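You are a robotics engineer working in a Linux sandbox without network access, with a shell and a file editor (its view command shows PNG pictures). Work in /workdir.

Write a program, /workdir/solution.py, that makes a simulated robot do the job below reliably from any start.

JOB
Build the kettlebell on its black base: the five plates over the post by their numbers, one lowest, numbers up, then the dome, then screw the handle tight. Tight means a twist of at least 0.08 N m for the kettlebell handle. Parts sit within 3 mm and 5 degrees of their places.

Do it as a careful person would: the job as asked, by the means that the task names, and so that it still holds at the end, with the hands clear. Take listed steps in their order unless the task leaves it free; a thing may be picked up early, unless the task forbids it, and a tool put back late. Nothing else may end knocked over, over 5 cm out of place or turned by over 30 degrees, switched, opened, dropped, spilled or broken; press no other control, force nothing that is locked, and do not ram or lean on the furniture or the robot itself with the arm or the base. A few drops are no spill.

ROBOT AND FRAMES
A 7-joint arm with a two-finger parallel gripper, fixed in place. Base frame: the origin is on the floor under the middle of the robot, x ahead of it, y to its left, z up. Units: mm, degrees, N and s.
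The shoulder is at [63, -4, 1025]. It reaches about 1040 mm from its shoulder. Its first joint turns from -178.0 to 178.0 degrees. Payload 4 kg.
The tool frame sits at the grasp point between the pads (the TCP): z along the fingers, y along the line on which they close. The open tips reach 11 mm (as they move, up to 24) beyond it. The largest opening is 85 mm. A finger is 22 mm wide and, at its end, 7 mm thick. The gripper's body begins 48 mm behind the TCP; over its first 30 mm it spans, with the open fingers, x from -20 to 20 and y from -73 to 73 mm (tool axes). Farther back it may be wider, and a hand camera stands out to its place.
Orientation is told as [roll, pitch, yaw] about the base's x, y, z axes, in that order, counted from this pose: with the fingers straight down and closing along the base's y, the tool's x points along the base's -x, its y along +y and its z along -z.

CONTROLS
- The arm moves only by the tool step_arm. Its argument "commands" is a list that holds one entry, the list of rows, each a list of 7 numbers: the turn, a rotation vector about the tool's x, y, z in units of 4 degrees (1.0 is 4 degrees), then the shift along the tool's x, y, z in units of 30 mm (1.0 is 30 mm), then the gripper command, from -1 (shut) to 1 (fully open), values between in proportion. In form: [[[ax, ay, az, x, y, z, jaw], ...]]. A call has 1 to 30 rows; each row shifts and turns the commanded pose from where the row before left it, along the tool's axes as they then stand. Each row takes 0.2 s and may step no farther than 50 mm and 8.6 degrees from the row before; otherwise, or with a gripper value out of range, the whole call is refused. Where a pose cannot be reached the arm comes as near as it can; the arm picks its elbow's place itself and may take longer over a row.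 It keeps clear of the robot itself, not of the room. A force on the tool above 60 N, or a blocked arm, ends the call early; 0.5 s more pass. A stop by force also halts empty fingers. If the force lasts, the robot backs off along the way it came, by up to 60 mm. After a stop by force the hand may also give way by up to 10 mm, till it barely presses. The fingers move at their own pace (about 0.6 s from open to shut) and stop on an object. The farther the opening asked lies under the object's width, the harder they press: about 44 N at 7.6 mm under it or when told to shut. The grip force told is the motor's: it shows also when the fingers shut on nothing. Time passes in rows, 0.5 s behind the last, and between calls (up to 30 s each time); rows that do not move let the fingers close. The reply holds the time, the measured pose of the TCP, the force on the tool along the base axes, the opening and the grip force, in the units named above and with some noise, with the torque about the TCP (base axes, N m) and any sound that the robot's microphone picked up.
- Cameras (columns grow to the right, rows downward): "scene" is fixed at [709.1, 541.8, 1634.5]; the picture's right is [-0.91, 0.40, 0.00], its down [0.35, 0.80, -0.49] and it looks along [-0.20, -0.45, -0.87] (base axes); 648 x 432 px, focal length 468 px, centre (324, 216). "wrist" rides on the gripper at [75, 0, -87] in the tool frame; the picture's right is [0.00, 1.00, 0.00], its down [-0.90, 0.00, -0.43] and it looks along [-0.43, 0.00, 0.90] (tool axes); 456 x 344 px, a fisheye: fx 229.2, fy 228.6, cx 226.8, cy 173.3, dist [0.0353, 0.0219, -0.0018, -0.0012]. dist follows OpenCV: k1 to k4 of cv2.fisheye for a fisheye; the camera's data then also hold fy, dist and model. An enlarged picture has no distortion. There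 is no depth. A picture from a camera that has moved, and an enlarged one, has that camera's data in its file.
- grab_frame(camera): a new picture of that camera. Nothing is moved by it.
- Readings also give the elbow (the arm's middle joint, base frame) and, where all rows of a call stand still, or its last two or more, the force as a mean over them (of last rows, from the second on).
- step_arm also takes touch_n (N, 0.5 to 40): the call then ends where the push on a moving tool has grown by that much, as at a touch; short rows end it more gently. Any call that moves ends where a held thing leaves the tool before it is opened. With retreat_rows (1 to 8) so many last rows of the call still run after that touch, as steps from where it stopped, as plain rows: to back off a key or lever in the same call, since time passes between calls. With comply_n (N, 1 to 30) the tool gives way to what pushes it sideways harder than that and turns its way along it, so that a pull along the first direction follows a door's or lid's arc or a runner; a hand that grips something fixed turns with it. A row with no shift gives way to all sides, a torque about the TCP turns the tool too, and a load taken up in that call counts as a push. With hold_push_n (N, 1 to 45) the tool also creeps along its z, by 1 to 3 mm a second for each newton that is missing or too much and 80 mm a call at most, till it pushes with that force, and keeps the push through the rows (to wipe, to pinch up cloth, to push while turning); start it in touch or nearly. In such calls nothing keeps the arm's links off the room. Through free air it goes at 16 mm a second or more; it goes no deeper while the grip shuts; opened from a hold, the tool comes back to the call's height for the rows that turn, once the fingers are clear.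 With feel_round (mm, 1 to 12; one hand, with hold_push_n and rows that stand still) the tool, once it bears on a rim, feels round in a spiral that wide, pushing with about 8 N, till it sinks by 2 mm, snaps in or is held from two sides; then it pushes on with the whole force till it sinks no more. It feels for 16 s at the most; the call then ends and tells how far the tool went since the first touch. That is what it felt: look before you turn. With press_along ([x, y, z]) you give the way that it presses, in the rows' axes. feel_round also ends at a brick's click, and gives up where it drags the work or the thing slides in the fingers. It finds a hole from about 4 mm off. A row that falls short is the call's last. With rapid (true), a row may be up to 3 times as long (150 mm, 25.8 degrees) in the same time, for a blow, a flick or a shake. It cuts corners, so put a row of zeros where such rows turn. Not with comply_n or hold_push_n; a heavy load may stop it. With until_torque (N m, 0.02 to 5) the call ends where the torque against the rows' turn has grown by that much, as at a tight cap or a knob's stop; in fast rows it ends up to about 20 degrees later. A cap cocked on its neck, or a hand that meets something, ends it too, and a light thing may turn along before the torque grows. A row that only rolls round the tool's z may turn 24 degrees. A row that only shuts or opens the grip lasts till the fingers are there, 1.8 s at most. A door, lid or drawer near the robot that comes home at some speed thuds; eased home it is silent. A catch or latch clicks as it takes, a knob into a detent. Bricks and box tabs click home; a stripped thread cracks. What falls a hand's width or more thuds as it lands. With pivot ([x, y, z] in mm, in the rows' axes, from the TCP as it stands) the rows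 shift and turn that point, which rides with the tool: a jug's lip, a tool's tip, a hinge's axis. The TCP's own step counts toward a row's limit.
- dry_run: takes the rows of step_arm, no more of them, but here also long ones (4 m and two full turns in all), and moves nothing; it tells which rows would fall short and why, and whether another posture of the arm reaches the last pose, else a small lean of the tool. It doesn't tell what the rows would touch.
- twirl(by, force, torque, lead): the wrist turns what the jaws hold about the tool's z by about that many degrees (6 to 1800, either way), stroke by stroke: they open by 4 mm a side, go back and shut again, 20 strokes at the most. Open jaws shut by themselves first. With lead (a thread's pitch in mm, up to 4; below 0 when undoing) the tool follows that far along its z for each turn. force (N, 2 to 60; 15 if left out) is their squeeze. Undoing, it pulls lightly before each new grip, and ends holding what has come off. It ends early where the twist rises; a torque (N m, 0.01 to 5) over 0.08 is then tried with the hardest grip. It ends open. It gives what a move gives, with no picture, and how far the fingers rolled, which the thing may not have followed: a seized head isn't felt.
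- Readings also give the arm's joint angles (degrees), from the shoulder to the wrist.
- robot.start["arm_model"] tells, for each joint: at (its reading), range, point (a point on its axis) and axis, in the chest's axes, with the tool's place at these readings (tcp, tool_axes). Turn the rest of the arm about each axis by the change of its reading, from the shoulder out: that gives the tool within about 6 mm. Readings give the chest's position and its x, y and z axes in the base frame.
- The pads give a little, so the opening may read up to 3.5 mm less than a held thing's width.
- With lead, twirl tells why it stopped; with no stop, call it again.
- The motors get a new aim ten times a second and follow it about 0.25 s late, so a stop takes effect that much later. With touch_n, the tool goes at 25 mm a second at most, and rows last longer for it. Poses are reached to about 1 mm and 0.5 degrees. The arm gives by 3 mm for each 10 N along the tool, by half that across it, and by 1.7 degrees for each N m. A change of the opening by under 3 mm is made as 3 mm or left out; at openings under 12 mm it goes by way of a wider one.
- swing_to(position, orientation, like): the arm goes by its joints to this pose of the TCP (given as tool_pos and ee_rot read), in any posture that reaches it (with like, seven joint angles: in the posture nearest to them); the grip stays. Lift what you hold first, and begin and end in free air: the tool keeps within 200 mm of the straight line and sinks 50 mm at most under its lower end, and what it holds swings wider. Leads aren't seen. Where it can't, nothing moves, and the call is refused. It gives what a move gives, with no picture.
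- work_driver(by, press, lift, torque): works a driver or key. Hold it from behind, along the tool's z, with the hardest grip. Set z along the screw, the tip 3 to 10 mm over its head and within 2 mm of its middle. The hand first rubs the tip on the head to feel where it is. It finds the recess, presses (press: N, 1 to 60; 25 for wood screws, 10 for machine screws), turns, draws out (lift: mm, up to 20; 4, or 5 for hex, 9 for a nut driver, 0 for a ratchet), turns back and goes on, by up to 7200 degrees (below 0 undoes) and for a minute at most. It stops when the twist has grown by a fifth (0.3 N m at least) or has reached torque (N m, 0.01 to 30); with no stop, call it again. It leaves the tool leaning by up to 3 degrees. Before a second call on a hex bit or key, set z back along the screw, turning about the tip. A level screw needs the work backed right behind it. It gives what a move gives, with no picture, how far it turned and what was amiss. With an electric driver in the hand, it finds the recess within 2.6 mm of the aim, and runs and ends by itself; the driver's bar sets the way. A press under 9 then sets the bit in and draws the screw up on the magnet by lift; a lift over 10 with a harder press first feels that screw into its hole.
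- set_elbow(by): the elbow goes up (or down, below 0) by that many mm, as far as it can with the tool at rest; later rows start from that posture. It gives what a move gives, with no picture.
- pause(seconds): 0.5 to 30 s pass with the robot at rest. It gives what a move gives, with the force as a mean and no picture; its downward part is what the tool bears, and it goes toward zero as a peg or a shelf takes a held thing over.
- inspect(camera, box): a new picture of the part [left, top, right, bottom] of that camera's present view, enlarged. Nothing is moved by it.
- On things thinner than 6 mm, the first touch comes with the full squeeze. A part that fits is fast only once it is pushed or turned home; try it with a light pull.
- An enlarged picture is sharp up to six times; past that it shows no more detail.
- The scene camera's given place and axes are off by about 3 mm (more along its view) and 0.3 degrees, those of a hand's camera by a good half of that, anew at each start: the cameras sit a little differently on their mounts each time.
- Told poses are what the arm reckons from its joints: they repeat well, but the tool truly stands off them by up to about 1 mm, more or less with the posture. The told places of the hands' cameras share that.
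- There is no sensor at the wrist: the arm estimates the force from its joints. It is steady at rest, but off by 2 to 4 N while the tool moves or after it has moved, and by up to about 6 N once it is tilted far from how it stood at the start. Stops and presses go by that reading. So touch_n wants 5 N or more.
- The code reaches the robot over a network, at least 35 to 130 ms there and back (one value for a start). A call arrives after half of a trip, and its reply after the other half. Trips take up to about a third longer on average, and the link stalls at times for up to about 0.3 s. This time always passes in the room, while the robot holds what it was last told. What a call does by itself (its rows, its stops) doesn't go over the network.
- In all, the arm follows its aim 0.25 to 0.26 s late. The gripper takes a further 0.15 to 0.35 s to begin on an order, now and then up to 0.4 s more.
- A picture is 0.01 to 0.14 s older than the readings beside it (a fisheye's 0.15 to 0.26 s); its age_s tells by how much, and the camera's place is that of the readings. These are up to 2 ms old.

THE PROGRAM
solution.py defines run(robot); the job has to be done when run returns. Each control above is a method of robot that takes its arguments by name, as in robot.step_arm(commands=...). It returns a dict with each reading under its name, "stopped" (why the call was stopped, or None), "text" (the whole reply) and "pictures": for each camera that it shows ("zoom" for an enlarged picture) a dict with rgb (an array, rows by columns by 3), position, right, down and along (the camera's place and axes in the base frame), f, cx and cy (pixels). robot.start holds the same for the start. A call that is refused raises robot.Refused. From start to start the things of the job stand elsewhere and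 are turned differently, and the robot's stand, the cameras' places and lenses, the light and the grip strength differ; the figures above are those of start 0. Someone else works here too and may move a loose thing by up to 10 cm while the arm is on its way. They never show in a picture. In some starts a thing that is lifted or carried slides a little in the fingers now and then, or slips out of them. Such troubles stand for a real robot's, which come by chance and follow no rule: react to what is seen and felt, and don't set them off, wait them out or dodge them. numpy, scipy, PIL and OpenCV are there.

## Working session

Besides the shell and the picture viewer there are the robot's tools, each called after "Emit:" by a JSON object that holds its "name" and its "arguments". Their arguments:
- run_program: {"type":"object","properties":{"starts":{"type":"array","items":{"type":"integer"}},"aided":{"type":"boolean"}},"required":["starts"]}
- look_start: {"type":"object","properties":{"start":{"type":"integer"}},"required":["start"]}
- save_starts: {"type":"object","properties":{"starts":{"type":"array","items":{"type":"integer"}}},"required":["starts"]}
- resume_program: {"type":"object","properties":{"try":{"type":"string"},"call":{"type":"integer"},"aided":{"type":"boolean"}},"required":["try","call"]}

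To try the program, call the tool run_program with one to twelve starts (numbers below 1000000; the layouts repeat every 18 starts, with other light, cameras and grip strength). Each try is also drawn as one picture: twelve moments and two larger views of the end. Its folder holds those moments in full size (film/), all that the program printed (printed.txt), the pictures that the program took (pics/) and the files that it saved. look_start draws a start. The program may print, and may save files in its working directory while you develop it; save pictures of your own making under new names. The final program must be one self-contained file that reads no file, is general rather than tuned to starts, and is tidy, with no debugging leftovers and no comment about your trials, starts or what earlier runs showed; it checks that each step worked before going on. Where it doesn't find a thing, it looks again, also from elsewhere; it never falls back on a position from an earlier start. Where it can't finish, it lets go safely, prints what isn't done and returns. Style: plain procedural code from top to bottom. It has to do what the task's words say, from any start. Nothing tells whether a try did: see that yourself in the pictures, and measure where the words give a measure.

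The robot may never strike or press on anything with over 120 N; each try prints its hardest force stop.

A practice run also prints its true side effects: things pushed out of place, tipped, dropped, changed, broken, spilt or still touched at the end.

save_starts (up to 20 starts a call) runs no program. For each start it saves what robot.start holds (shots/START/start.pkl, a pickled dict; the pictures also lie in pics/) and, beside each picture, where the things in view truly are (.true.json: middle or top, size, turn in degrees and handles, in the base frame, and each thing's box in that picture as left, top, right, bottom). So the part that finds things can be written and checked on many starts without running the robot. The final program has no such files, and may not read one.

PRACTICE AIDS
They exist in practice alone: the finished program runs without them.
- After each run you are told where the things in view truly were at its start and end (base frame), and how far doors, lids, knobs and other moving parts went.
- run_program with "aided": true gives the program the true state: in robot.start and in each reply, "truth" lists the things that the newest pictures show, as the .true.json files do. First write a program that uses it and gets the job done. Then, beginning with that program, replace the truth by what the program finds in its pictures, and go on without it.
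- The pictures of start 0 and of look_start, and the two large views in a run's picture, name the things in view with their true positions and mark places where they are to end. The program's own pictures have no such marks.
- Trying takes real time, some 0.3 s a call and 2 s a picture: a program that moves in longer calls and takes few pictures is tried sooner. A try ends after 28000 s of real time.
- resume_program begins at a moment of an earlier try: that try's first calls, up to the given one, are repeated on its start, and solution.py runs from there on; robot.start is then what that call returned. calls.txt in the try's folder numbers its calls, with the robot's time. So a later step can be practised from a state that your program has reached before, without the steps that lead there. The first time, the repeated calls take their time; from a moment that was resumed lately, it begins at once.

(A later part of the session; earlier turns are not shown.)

View /tmp/o.png

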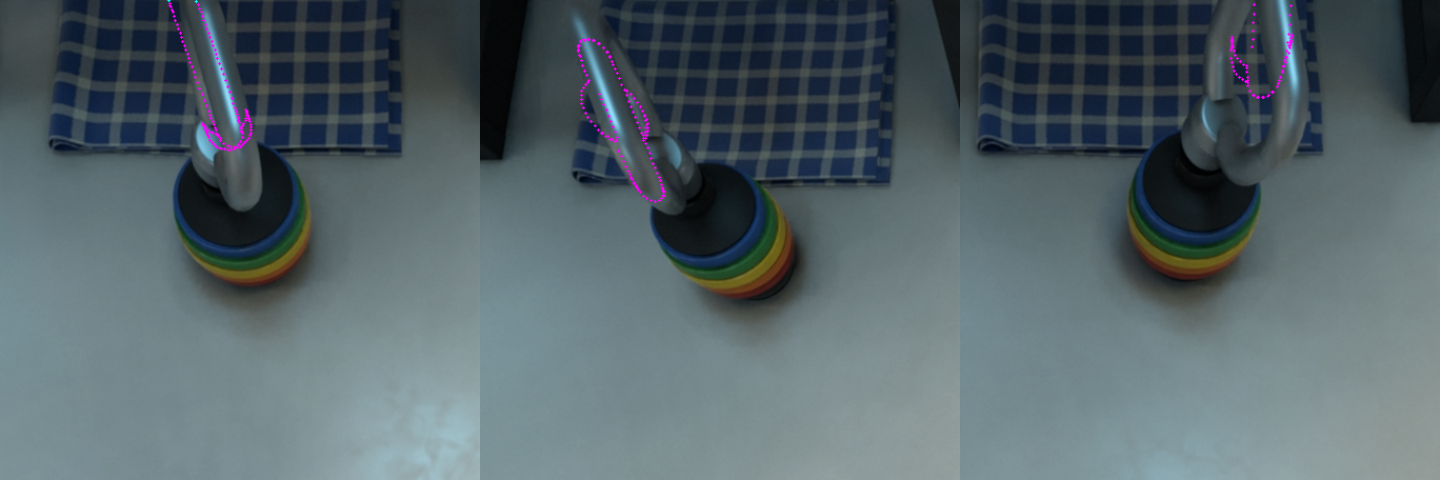

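```bash
cd /workdir && ls && ls dev && wc -l dev/see.py dev/act.py dev/log.py && cat dev/build.sh dev/hb.sh && cat dev/see.py
```

```text
dev
pics
runs
shots
solution.py
start0
act.py
act_v1.py
act_v2.py
act_v3.py
an.py
build.sh
ev.py
harness.py
harness2.py
hb.sh
lib.py
log.py
mont.py
p1.py
p2.py
p3.py
p4.py
p5.py
p6.py
p7.py
p8.py
see.py
see_v2.py
see_v3.py
show.py
slid.py
slips.py
stats.py
  425 dev/see.py
 1033 dev/act.py
   34 dev/log.py
 1492 total
cd /workdir && cat dev/see.py dev/act.py dev/log.py $1 > solution.py && python -c "import solution"
cd /workdir && printf "\n%s\n" "$1" > /tmp/hcfg.py && cat dev/see.py dev/act.py dev/log.py /tmp/hcfg.py dev/harness.py > solution.py && python -c "import solution"
"""Build the kettlebell: plates 1 to 5 over the post, then the dome, then the handle, screwed tight.

Units are mm, degrees and N. A pose is a 4 x 4 matrix. A part's origin is the middle of its underside
(for the handle: of its hub's face), its z runs along the hole, and its x through the windows or along the bar.
"""
from collections import namedtuple
from functools import lru_cache
from itertools import product
from types import SimpleNamespace

import cv2
import numpy as np
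from scipy.ndimage import median_filter
from scipy.spatial.transform import Rotation

COUNTER = 760.0
PLATE_RADIUS = {1: 51.6, 2: 54.7, 3: 55.7, 4: 53.7, 5: 49.6}
PLATE_HUE = {1: 0, 2: 33, 3: 53, 4: 126, 5: 211}
PLATE_HEIGHT, BASE_HEIGHT, DOME_HEIGHT, POST_HEIGHT = 10.0, 22.0, 26.0, 113.0
BAR_HEIGHT, TUBE_RADIUS = 92.5, 10.6
LYING_TILT, LYING_HUB_HEIGHT = 97.8, 23.1
HANDLE_LINE = [(22, 26.2), (28, 29), (35.5, 33.8), (41, 41.2), (44.8, 50), (49.2, 71.2), (46.8, 80), (41.5, 87),
               (35, 91), (27, BAR_HEIGHT), (0, BAR_HEIGHT)]
DIGIT_STROKES = {
    1: [(-7, 24.5), (0.5, 20), (0.5, 42), (-7, 42), (7, 42)],
    2: [(-6.5, 25), (-4, 21), (0, 20), (4, 21.5), (6, 25.5), (4, 30), (-4, 36.5), (-6.5, 42), (7, 42)],
    3: [(-6.5, 24.5), (-4, 21), (0, 20), (4, 21), (5.5, 25), (3.5, 29), (-2, 30.5), (4, 32), (6, 36.5), (4, 40.5),
        (0, 42), (-4.5, 41), (-7, 37)],
    4: [(4, 42.5), (4, 20), (2, 20.5), (-8.5, 37), (8, 37)],
    5: [(6, 20), (-5, 20), (-5.5, 30.5), (0, 28.5), (4.5, 30), (6.5, 35), (4.5, 40), (0, 42), (-4.5, 41), (-7, 37.5)],
}
X, Y, Z = np.eye(3)


# ---------------------------------------------------------------- geometry

def wrap(angle):
    return (angle + 180) % 360 - 180


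def unit(v):
    return v / (np.linalg.norm(v, axis=-1, keepdims=True) + 1e-12)


def direction(angle):
    return np.array([np.cos(np.radians(angle)), np.sin(np.radians(angle)), 0.0])


def bearing(v):
    return float(np.degrees(np.arctan2(v[1], v[0])))


def turn(axis, angle):
    return Rotation.from_rotvec(np.radians(angle) * np.asarray(axis, float)).as_matrix()


def pose_of(position, axes=np.eye(3)):
    pose = np.eye(4)
    pose[:3, :3], pose[:3, 3] = axes, position
    return pose


def place(pose, points):
    return np.asarray(points, float) @ pose[:3, :3].T + pose[:3, 3]


def shifted(pose, shift):
    return pose_of(pose[:3, 3] + shift, pose[:3, :3])


def at_height(pose, height):
    return pose_of([pose[0, 3], pose[1, 3], height], pose[:3, :3])


def tilt_of(pose):
    return float(np.degrees(np.arccos(np.clip(pose[2, 2], -1, 1))))


# ---------------------------------------------------------------- outlines of the parts

def arc(radius, height, first=0, last=360):
    return [radius * direction(a) + height * Z for a in np.linspace(first, last, 61)]


def edge(line, tube=0.0, wall=0.0, gap=4.0):
    """Rows of point, tangent, tube radius and wall height along a line that has the material on its left."""
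    line = np.asarray(line, float)
    run = np.r_[0, np.cumsum(np.linalg.norm(np.diff(line, axis=0), axis=1))]
    marks = np.linspace(0, run[-1], max(2, round(run[-1] / gap)) + 1)
    ends = np.stack([np.interp(marks, run, line[:, k]) for k in range(3)], 1)
    rows = np.c_[(ends[1:] + ends[:-1]) / 2, unit(np.diff(ends, axis=0)), np.tile([tube, wall], (len(marks) - 1, 1))]
    return np.r_[rows, rows * [1, 1, 1, 1, 1, 1, -1, 1]] if tube else rows


@lru_cache
def shape_of(name):
    if name in PLATE_RADIUS:
        parts = [edge(arc(PLATE_RADIUS[name], 9.3), wall=8.6), edge(arc(6.6, 8.5, 360, 0), wall=7)]
        for a in (0, 180):
            parts += [edge(arc(39, 10, a + 36, a - 36), wall=10), edge(arc(17, 10, a - 34, a + 34), wall=10),
                      edge([r * direction(a - 41) + 10 * Z for r in (36, 20)], wall=10),
                      edge([r * direction(a + 41) + 10 * Z for r in (20, 36)], wall=10)]
    elif name == 'dome':
        parts = [edge(arc(46, 1)), edge(arc(6.7, DOME_HEIGHT, 360, 0), wall=DOME_HEIGHT, gap=2)]
    elif name == 'base':
        parts = [edge(arc(48, BASE_HEIGHT))]
    else:
        ring = [(x, 0, z) for x, z in HANDLE_LINE] + [(-x, 0, z) for x, z in HANDLE_LINE[-2::-1]]
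        parts = [edge(ring, tube=TUBE_RADIUS), edge([(0, 0, 1), (0, 0, 16)], tube=21, gap=2),
                 edge(arc(21, 0), gap=3), edge(arc(21, 17), gap=3)]
    return np.vstack(parts)


def spine_of(pose):
    """Points along the middle of the handle's tube."""
    shape = shape_of('handle')
    return place(pose, shape[shape[:, 6] == TUBE_RADIUS, :3])


def behind_tube(spine, eye, points, radius):
    """Which points are seen in line with the handle's tube."""
    reach = spine - eye
    return np.max((unit(points - eye) @ reach.T) ** 2 - np.sum(reach ** 2, 1), axis=-1) > -radius ** 2


def outline(name, pose, eye, girth=1.0):
    """The points of a part's outline as seen from the eye, their tangents and their normals across the view."""
    shape = shape_of(name)
    points, along, up = place(pose, shape[:, :3]), shape[:, 3:6] @ pose[:3, :3].T, pose[:3, 2]
    view = unit(points - eye)
    facing = np.sum(np.cross(along, up) * view, 1)
    across = np.cross(along, view)
    seen = np.linalg.norm(across, axis=1) > 0.5
    across = unit(across)
    lower_edge = (facing < 0) & ((name != 'dome') | (view @ up < -0.88))
    rim = points + girth * shape[:, 6:7] * across - np.outer(shape[:, 7] * lower_edge, up)
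    if name != 'handle':
        return rim[seen], along[seen], across[seen]
    ends = ~seen & (shape[:, 6] == TUBE_RADIUS)
    seen &= (shape[:, 6] != 0) | (facing < 0) | ((shape[:, 2] == 0) & (view @ up > 0))
    rim, along, across = [rim[seen]], [along[seen]], [across[seen]]
    for point, sight in zip(points[ends][::2], view[ends][::2]):
        first = unit(np.cross(sight, pose[:3, 1]))
        spokes = np.array(arc(1, 0))[::3, :2] @ [first, np.cross(sight, first)]
        rim.append(point + girth * TUBE_RADIUS * spokes)
        along.append(np.cross(sight, spokes))
        across.append(spokes)
    rim, along, across = np.vstack(rim), np.vstack(along), np.vstack(across)
    seen = ~behind_tube(spine_of(pose), eye, rim, girth * TUBE_RADIUS - 0.4)
    return rim[seen], along[seen], across[seen]


# ---------------------------------------------------------------- pictures

def project(cam, points):
    d = np.asarray(points, float) - cam['position']
    x, y, z = d @ cam['right'], d @ cam['down'], d @ cam['along']
    if cam.get('model') == 'fisheye':
        r = np.hypot(x, y) + 1e-9
        angle = np.arctan2(r, z)
        scale = angle * np.polyval([*cam['dist'][::-1], 1], angle ** 2) / r
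    else:
        scale = 1 / np.maximum(z, 1e-3)
    return np.stack([cam['f'] * x * scale + cam['cx'], cam.get('fy', cam['f']) * y * scale + cam['cy']], -1)


def in_view(cam, points):
    """Which points lie inside the picture and are not behind the gripper."""
    uv = project(cam, points)
    inside = np.all((uv > 2) & (uv < np.array(cam['rgb'].shape[1::-1]) - 3), axis=-1)
    to_tool = np.linalg.inv(cam['tool'])
    eye, local = place(to_tool, cam['position']), place(to_tool, points)
    for x in (13, -13):
        share = (eye[0] - x) / np.maximum(eye[0] - local[..., 0], 1e-3)
        y, z = (eye[k] + share * (local[..., k] - eye[k]) for k in (1, 2))
        finger = (np.abs(y) > cam['width'] / 2 - 2) & (np.abs(y) < cam['width'] / 2 + 16 + np.maximum(0, 10 - z))
        inside &= ~((share < 1.1) & ((finger & (z < 27)) | (z < -52)))
    if 'tube' in cam:
        inside &= ~behind_tube(cam['tube'], cam['position'], points, TUBE_RADIUS + 3)
    return inside


def colours(cam, points):
    """The logarithm of the picture's colours at a grid of points in space."""
    uv = project(cam, points).astype(np.float32)
    return cv2.remap(cam['log'], uv[..., 0], uv[..., 1], cv2.INTER_LINEAR, borderMode=cv2.BORDER_REPLICATE)


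def edge_field(cam, name, corner, far_corner):
    """The directions of edges on a level plane in 1 mm cells, as complex numbers of twice their angle."""
    gx, gy = np.meshgrid(np.arange(corner[0], far_corner[0]), np.arange(corner[1], far_corner[1]))
    plane = np.dstack([gx, gy, np.full(gx.shape, corner[2])])
    flat, valid = cv2.GaussianBlur(colours(cam, plane), (0, 0), 0.8), in_view(cam, plane)
    if not valid.any():
        return np.zeros(gx.shape, np.complex64)
    field = np.sum((np.gradient(flat, axis=1) + 1j * np.gradient(flat, axis=0)) ** 2, 2)
    field = field / (np.abs(field) + 12 * np.median(np.abs(field[valid])) + 1e-9)
    if name == 'handle':
        contrast = flat - np.median(flat[valid], axis=0)
        other = (np.ptp(contrast, axis=2) > 0.65) | (contrast.mean(2) < -1.0)
        valid &= cv2.dilate(other.astype(np.uint8), np.ones((9, 9))) == 0
    elif name == 'dome':
        contrast = flat - np.percentile(flat[valid], 70, axis=0)
        black = (np.ptp(contrast, axis=2) < 0.45) & (contrast.mean(2) < -0.7)
        valid &= cv2.dilate(cv2.erode(black.astype(np.uint8), np.ones((5, 5))), np.ones((13, 13))) > 0
    field = cv2.GaussianBlur(np.dstack([field.real, field.imag]) * valid[..., None], (0, 0), 2.2)
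    return field @ np.array([1, -1j], np.complex64)


def rough_poses(cam, name, rests, low, high):
    """Scores and poses, best first, of a part with its middle between two corners, judged by the run of edges."""
    eye, corner = cam['position'], np.array([low[0] - 100, low[1] - 100, middle_of(name, rests[0])[2]])
    field = edge_field(cam, name, corner, np.add(high, 100))
    xs, ys = np.arange(low[0], high[0], 4.0), np.arange(low[1], high[1], 4.0)
    centre, found = np.array([xs.mean(), ys.mean(), 0]), []
    for rest in rests:
        span = 360 if tilt_of(rest) > 1 else 1 if name in ('base', 'dome') else 180
        rest = shifted(rest, -middle_of(name, rest) * [1, 1, 0])
        poses = [pose_of(centre, turn(Z, yaw)) @ rest for yaw in range(0, span, 10)]
        poses = [pose for pose in poses if name != 'dome' or unit(eye - pose[:3, 3]) @ pose[:3, 2] > 0.4]
        scores = np.zeros((len(poses), len(ys), len(xs)), np.float32)
        for score, pose in zip(scores, poses):
            lines = [outline(name, pose, eye, girth) for girth in ((1, 0.3) if name == 'handle' else (1,))]
            lines = np.vstack([np.c_[points - centre, tangents] for points, tangents, _ in lines])
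            for x, y, z, tx, ty, tz in lines[np.linspace(0, len(lines) - 1, 80).astype(int)]:
                scale = (eye[2] - corner[2]) / (eye[2] - z)
                dx, dy = xs[None] + x - eye[0], ys[:, None] + y - eye[1]
                normal = 1j * tx - ty + ((1j * dx - dy) * tz / (eye[2] - z) if abs(tz) > 0.3 else 0)
                col = np.clip(eye[0] + scale * dx - corner[0] + 0.5, 0, field.shape[1] - 1).astype(int)
                row = np.clip(eye[1] + scale * dy - corner[1] + 0.5, 0, field.shape[0] - 1).astype(int)
                score += (field[row, col] * (normal / (np.abs(normal) + 1e-6)) ** 2).real / 80
        for _ in range(6 if poses else 0):
            k, j, i = np.unravel_index(np.argmax(scores), scores.shape)
            found.append((scores[k, j, i], shifted(poses[k], [xs[i], ys[j], 0] - centre)))
            scores[:, np.hypot(xs[None] - xs[i], ys[:, None] - ys[j]) < 12] = -np.inf
    return sorted(found, key=lambda lead: -lead[0])


def edge_strengths(cam, points, along, across, span):
    """Offsets across an outline, and how surely a sharp edge runs along it at each offset (0 to 1)."""
    pixel = np.median(np.linalg.norm(points - cam['position'], axis=1)) / cam['f']
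    offsets = np.arange(-span - 5 * pixel, span + 5 * pixel, 0.5 * pixel)
    line = points[:, None] + offsets[:, None] * across[:, None]
    strips = np.array([colours(cam, line + t * along[:, None]) for t in np.linspace(-2.2, 2.2, 7)])
    slope = np.gradient(strips.mean(0), 0.5 * pixel, axis=1)
    strength = np.linalg.norm(slope - median_filter(slope, (1, 25, 1), mode='nearest'), axis=2)
    slant = np.linalg.norm(strips[4:].mean(0) - strips[:3].mean(0), axis=2) / 2.9
    peak = (strength > np.roll(strength, 1, 1)) & (strength >= np.roll(strength, -1, 1))
    floor = 5 * np.percentile(strength, 40) + 1e-6
    return offsets, peak * strength ** 2 / (strength ** 2 + (1.5 * slant) ** 2 + floor ** 2), max(1.0, 1.2 * pixel)


def fit(cams, name, pose, rise=0.0, lean=0.0, start=4.0):
    """Draw a pose onto the edges in the pictures; returns it and the share of its outline that lies on edges.

    rise (mm) and lean (degrees) tell how far its height and its tilt may be in doubt.
    """
    first, share = pose, 0.0
    doubt = np.array([30, 30, rise, *np.radians([lean, lean, 30])]) + 1e-5
    for spread in [start, start, 0.7 * start, 0.5 * start, 0.35 * start, 0.9, 0.7, 0.5, 0.5]:
        rows, gaps, weights, hits = [], [], [], []
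        for cam in cams:
            points, along, across = outline(name, pose, cam['position'])
            seen = in_view(cam, points)
            if seen.mean() < 0.25:
                return pose, 0.0
            offsets, strength, slack = edge_strengths(cam, points[seen], along[seen], across[seen], 2.5 * spread + 2)
            pull = strength ** 2 * np.exp(-0.5 * (offsets / spread) ** 2)
            total = pull.sum(1)
            gaps.append(pull @ offsets / (total + 1e-9))
            weights.append(total / (total + 0.1))
            hits.append(np.max(strength * (np.abs(offsets) < slack), axis=1))
            rows.append(np.c_[across, np.cross(points - pose[:3, 3], across)][seen])
        rows, gaps, weights = np.vstack(rows), np.concatenate(gaps), np.concatenate(weights)
        share = float(np.mean(np.concatenate(hits)))
        moved = np.r_[pose[:3, 3] - first[:3, 3], Rotation.from_matrix(pose[:3, :3] @ first[:3, :3].T).as_rotvec()]
        prior = spread ** 2 / doubt ** 2
        change = np.linalg.solve((rows.T * weights) @ rows + np.diag(prior), rows.T @ (weights * gaps) - prior * moved)
        pose = pose_of(pose[:3, 3] + change[:3], Rotation.from_rotvec(change[3:]).as_matrix() @ pose[:3, :3])
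    return pose, share


def best_fit(cams, name, pose, **doubts):
    """The better of a fit that keeps to near edges and one that reaches farther."""
    return max((fit(cams, name, pose, start=start, **doubts) for start in (1.5, 4.5)), key=lambda found: found[1])


def read_number(cam, pose):
    """The number printed on a plate, 0 if its upper face is blank, or None."""
    x, y = np.meshgrid(np.arange(-12, 12.1, 0.5), np.arange(16, 46.1, 0.5))
    face = sum(colours(cam, place(pose, np.dstack([side * x, -side * y, np.full(x.shape, PLATE_HEIGHT)])))
               for side in (1, -1)) / 2
    match = {}
    for number, strokes in DIGIT_STROKES.items():
        drawn = np.zeros(x.shape, np.float32)
        cv2.polylines(drawn, [np.int32((np.array(strokes) + [12, -16]) * 2)], False, 1, 7)
        drawn = cv2.GaussianBlur(drawn, (0, 0), 1.5)[2:-2, 2:-2]
        match[number] = np.abs(cv2.matchTemplate(face.sum(2), drawn, cv2.TM_CCOEFF_NORMED)).max()
    number = max(match, key=match.get)
    if match[number] > 0.7:
        return number
    return 0 if face[8:-8, 8:-8].std((0, 1)).max() < 0.1 else None


def resting(name, height=COUNTER):
    """The ways in which a part may rest on a level top."""
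    if name == 'handle':
        return [pose_of((height + LYING_HUB_HEIGHT) * Z, turn(X, LYING_TILT)), pose_of(height * Z)]
    return [pose_of(height * Z)]


def lowest_point(name, pose):
    shape = shape_of(name)
    return np.min(place(pose, shape[:, :3] - shape[:, 7:] * Z)[:, 2] - np.abs(shape[:, 6]))


def highest_point(name, pose):
    shape = shape_of(name)
    return COUNTER + POST_HEIGHT if name == 'base' else np.max(place(pose, shape[:, :3])[:, 2] + np.abs(shape[:, 6]))


def propped(name, rest, tilts, height):
    """Poses tilted from a way of resting, as if the part leant on something, with its lowest point at a height."""
    spins = [0] if name == 'dome' else range(0, 360, 24) if tilt_of(rest) > 1 else range(0, 180, 20)
    poses = [pose_of(np.zeros(3), turn(X, tilt) @ turn(Z, spin) @ rest[:3, :3]) for tilt, spin in product(tilts, spins)]
    return [shifted(pose, (height - lowest_point(name, pose)) * Z) for pose in poses]


def fallen_poses(name, seat):
    """The ways in which a fallen part may lie or lean, on the counter or on a stack with its top at a height."""
    ways = resting(name)
    return (ways + propped(name, ways[0], (14, 30, 46, 62), COUNTER) + resting(name, seat)
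            + propped(name, ways[-1], (22,) if name == 'handle' else (50, 66), seat))


def rotation_between(a, b):
    return turn(unit(np.cross(a, b)), np.degrees(np.arccos(np.clip(a @ b, -1, 1))))


def levelled(name, pose):
    """The nearest pose in which a part rests level on the counter."""
    ways = resting(name)
    if name == 'handle':
        ways.append(ways[0] @ pose_of(np.zeros(3), turn(Z, 180)))
    rest = max(ways, key=lambda way: way[2, :3] @ pose[2, :3])
    level = pose_of(rest[:3, 3], rotation_between(pose[:3, :3] @ rest[2, :3], Z) @ pose[:3, :3])
    return shifted(level, (middle_of(name, pose) - middle_of(name, level)) * [1, 1, 0])


def lies_level(name, pose):
    level = levelled(name, pose)
    return level[2, :3] @ pose[2, :3] > np.cos(np.radians(5)) and abs(level[2, 3] - pose[2, 3]) < 5


def middle_of(name, pose):
    return place(pose, (50 if name == 'handle' else 5) * Z)


def looks_right(cam, name, pose):
    """Whether the surface inside an outline is that of the part: by its number, or else by its colour."""
    number = name in PLATE_RADIUS and read_number(cam, pose)
    if number:
        return number == name
    ring = np.array(arc(75, 0) + arc(100, 0)) + [*middle_of(name, pose)[:2], COUNTER]
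    tube = [(side * x, 0, z) for x, z in HANDLE_LINE for side in (1, -1)]
    body = place(pose, {'handle': tube, 'dome': arc(36, 6), 'base': arc(36, BASE_HEIGHT)}.get(name, arc(44, 10)))
    body, ring = body[in_view(cam, body)], ring[in_view(cam, ring)]
    if len(body) < 4 or len(ring) < 4:
        return False
    contrast = colours(cam, body[None])[0] - np.percentile(colours(cam, ring[None])[0], 70, axis=0)
    tint = contrast @ [direction(angle) for angle in (0, 120, 240)]
    shade, vivid = contrast.mean(1), np.linalg.norm(tint, axis=1)
    if name in PLATE_RADIUS:
        hue = bearing(np.median(tint, axis=0))
        nearest = min(PLATE_HUE, key=lambda other: abs(wrap(hue - PLATE_HUE[other])))
        return name == nearest and np.percentile(vivid, 25) > 0.3
    if name == 'handle':
        return np.median(vivid) < 0.58 and np.median(shade) > -0.95
    return np.percentile(vivid, 70) < 0.4 and np.percentile(shade, 70) < -0.7


def likely_poses(cam, name, rests, low, high):
    return [lead for lead in rough_poses(cam, name, rests, low, high) if looks_right(cam, name, lead[1])]


def spot(cam, name, rests, low, high, loose=False):
    """The best fit of a part between two corners in one picture, and its share; (None, 0) if it isn't there."""
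    best = None, 0.0
    for _, pose in (likely_poses if loose else rough_poses)(cam, name, rests, low, high)[:12 if loose else 6]:
        pose, share = fit([cam], name, pose, rise=8 if loose else 0.3, lean=8 * loose)
        if share > best[1] and looks_right(cam, name, pose):
            best = pose, share
        if best[1] > 0.8:
            break
    return best


def find_tip(cam, middle, held=None):
    """The middle of the post's bright tip near a point at its height, or None.

    With held (name and pose of a part in the hand) it is sought through that part's hole.
    """
    x, y = np.meshgrid(*[np.arange(-20, 20.1, 0.25)] * 2)
    points = middle + np.dstack([x, y, 0 * x])
    window = np.hypot(x, y) < 8.5
    if held:
        to_part = np.linalg.inv(held[1])
        eye, local = place(to_part, cam['position']), place(to_part, points)
        window = np.ones(x.shape, bool)
        for level in (0, DOME_HEIGHT) if held[0] == 'dome' else (1.5, 8.5):
            crossing = eye + (local - eye) * ((level - eye[2]) / (local[..., 2:] - eye[2]))
            window &= np.linalg.norm(crossing[..., :2], axis=2) < 6.3
    if window.sum() < 600:
        return None
    shine = np.exp(colours(cam, points).min(2))
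    shine = np.minimum(shine, np.percentile(shine[window], 60 if held else 90))
    shine = (shine - shine[window].mean()) * window
    disc = (np.hypot(x, y) < 5.1)[60:-60, 60:-60].astype(np.float32)
    overlap = cv2.filter2D(window.astype(np.float32), -1, disc).clip(0, window.sum())
    match = cv2.filter2D(shine.astype(np.float32), -1, disc) / np.sqrt(
        (overlap * (1 - overlap / window.sum()) + 1) * np.sum(shine ** 2) + 1e-9)
    match[overlap < 150] = 0
    best = np.unravel_index(np.argmax(match), match.shape)
    note('tip', round(float(match[best]), 2))
    return points[best] if match[best] > (0.53 if held else 0.7) else None
```

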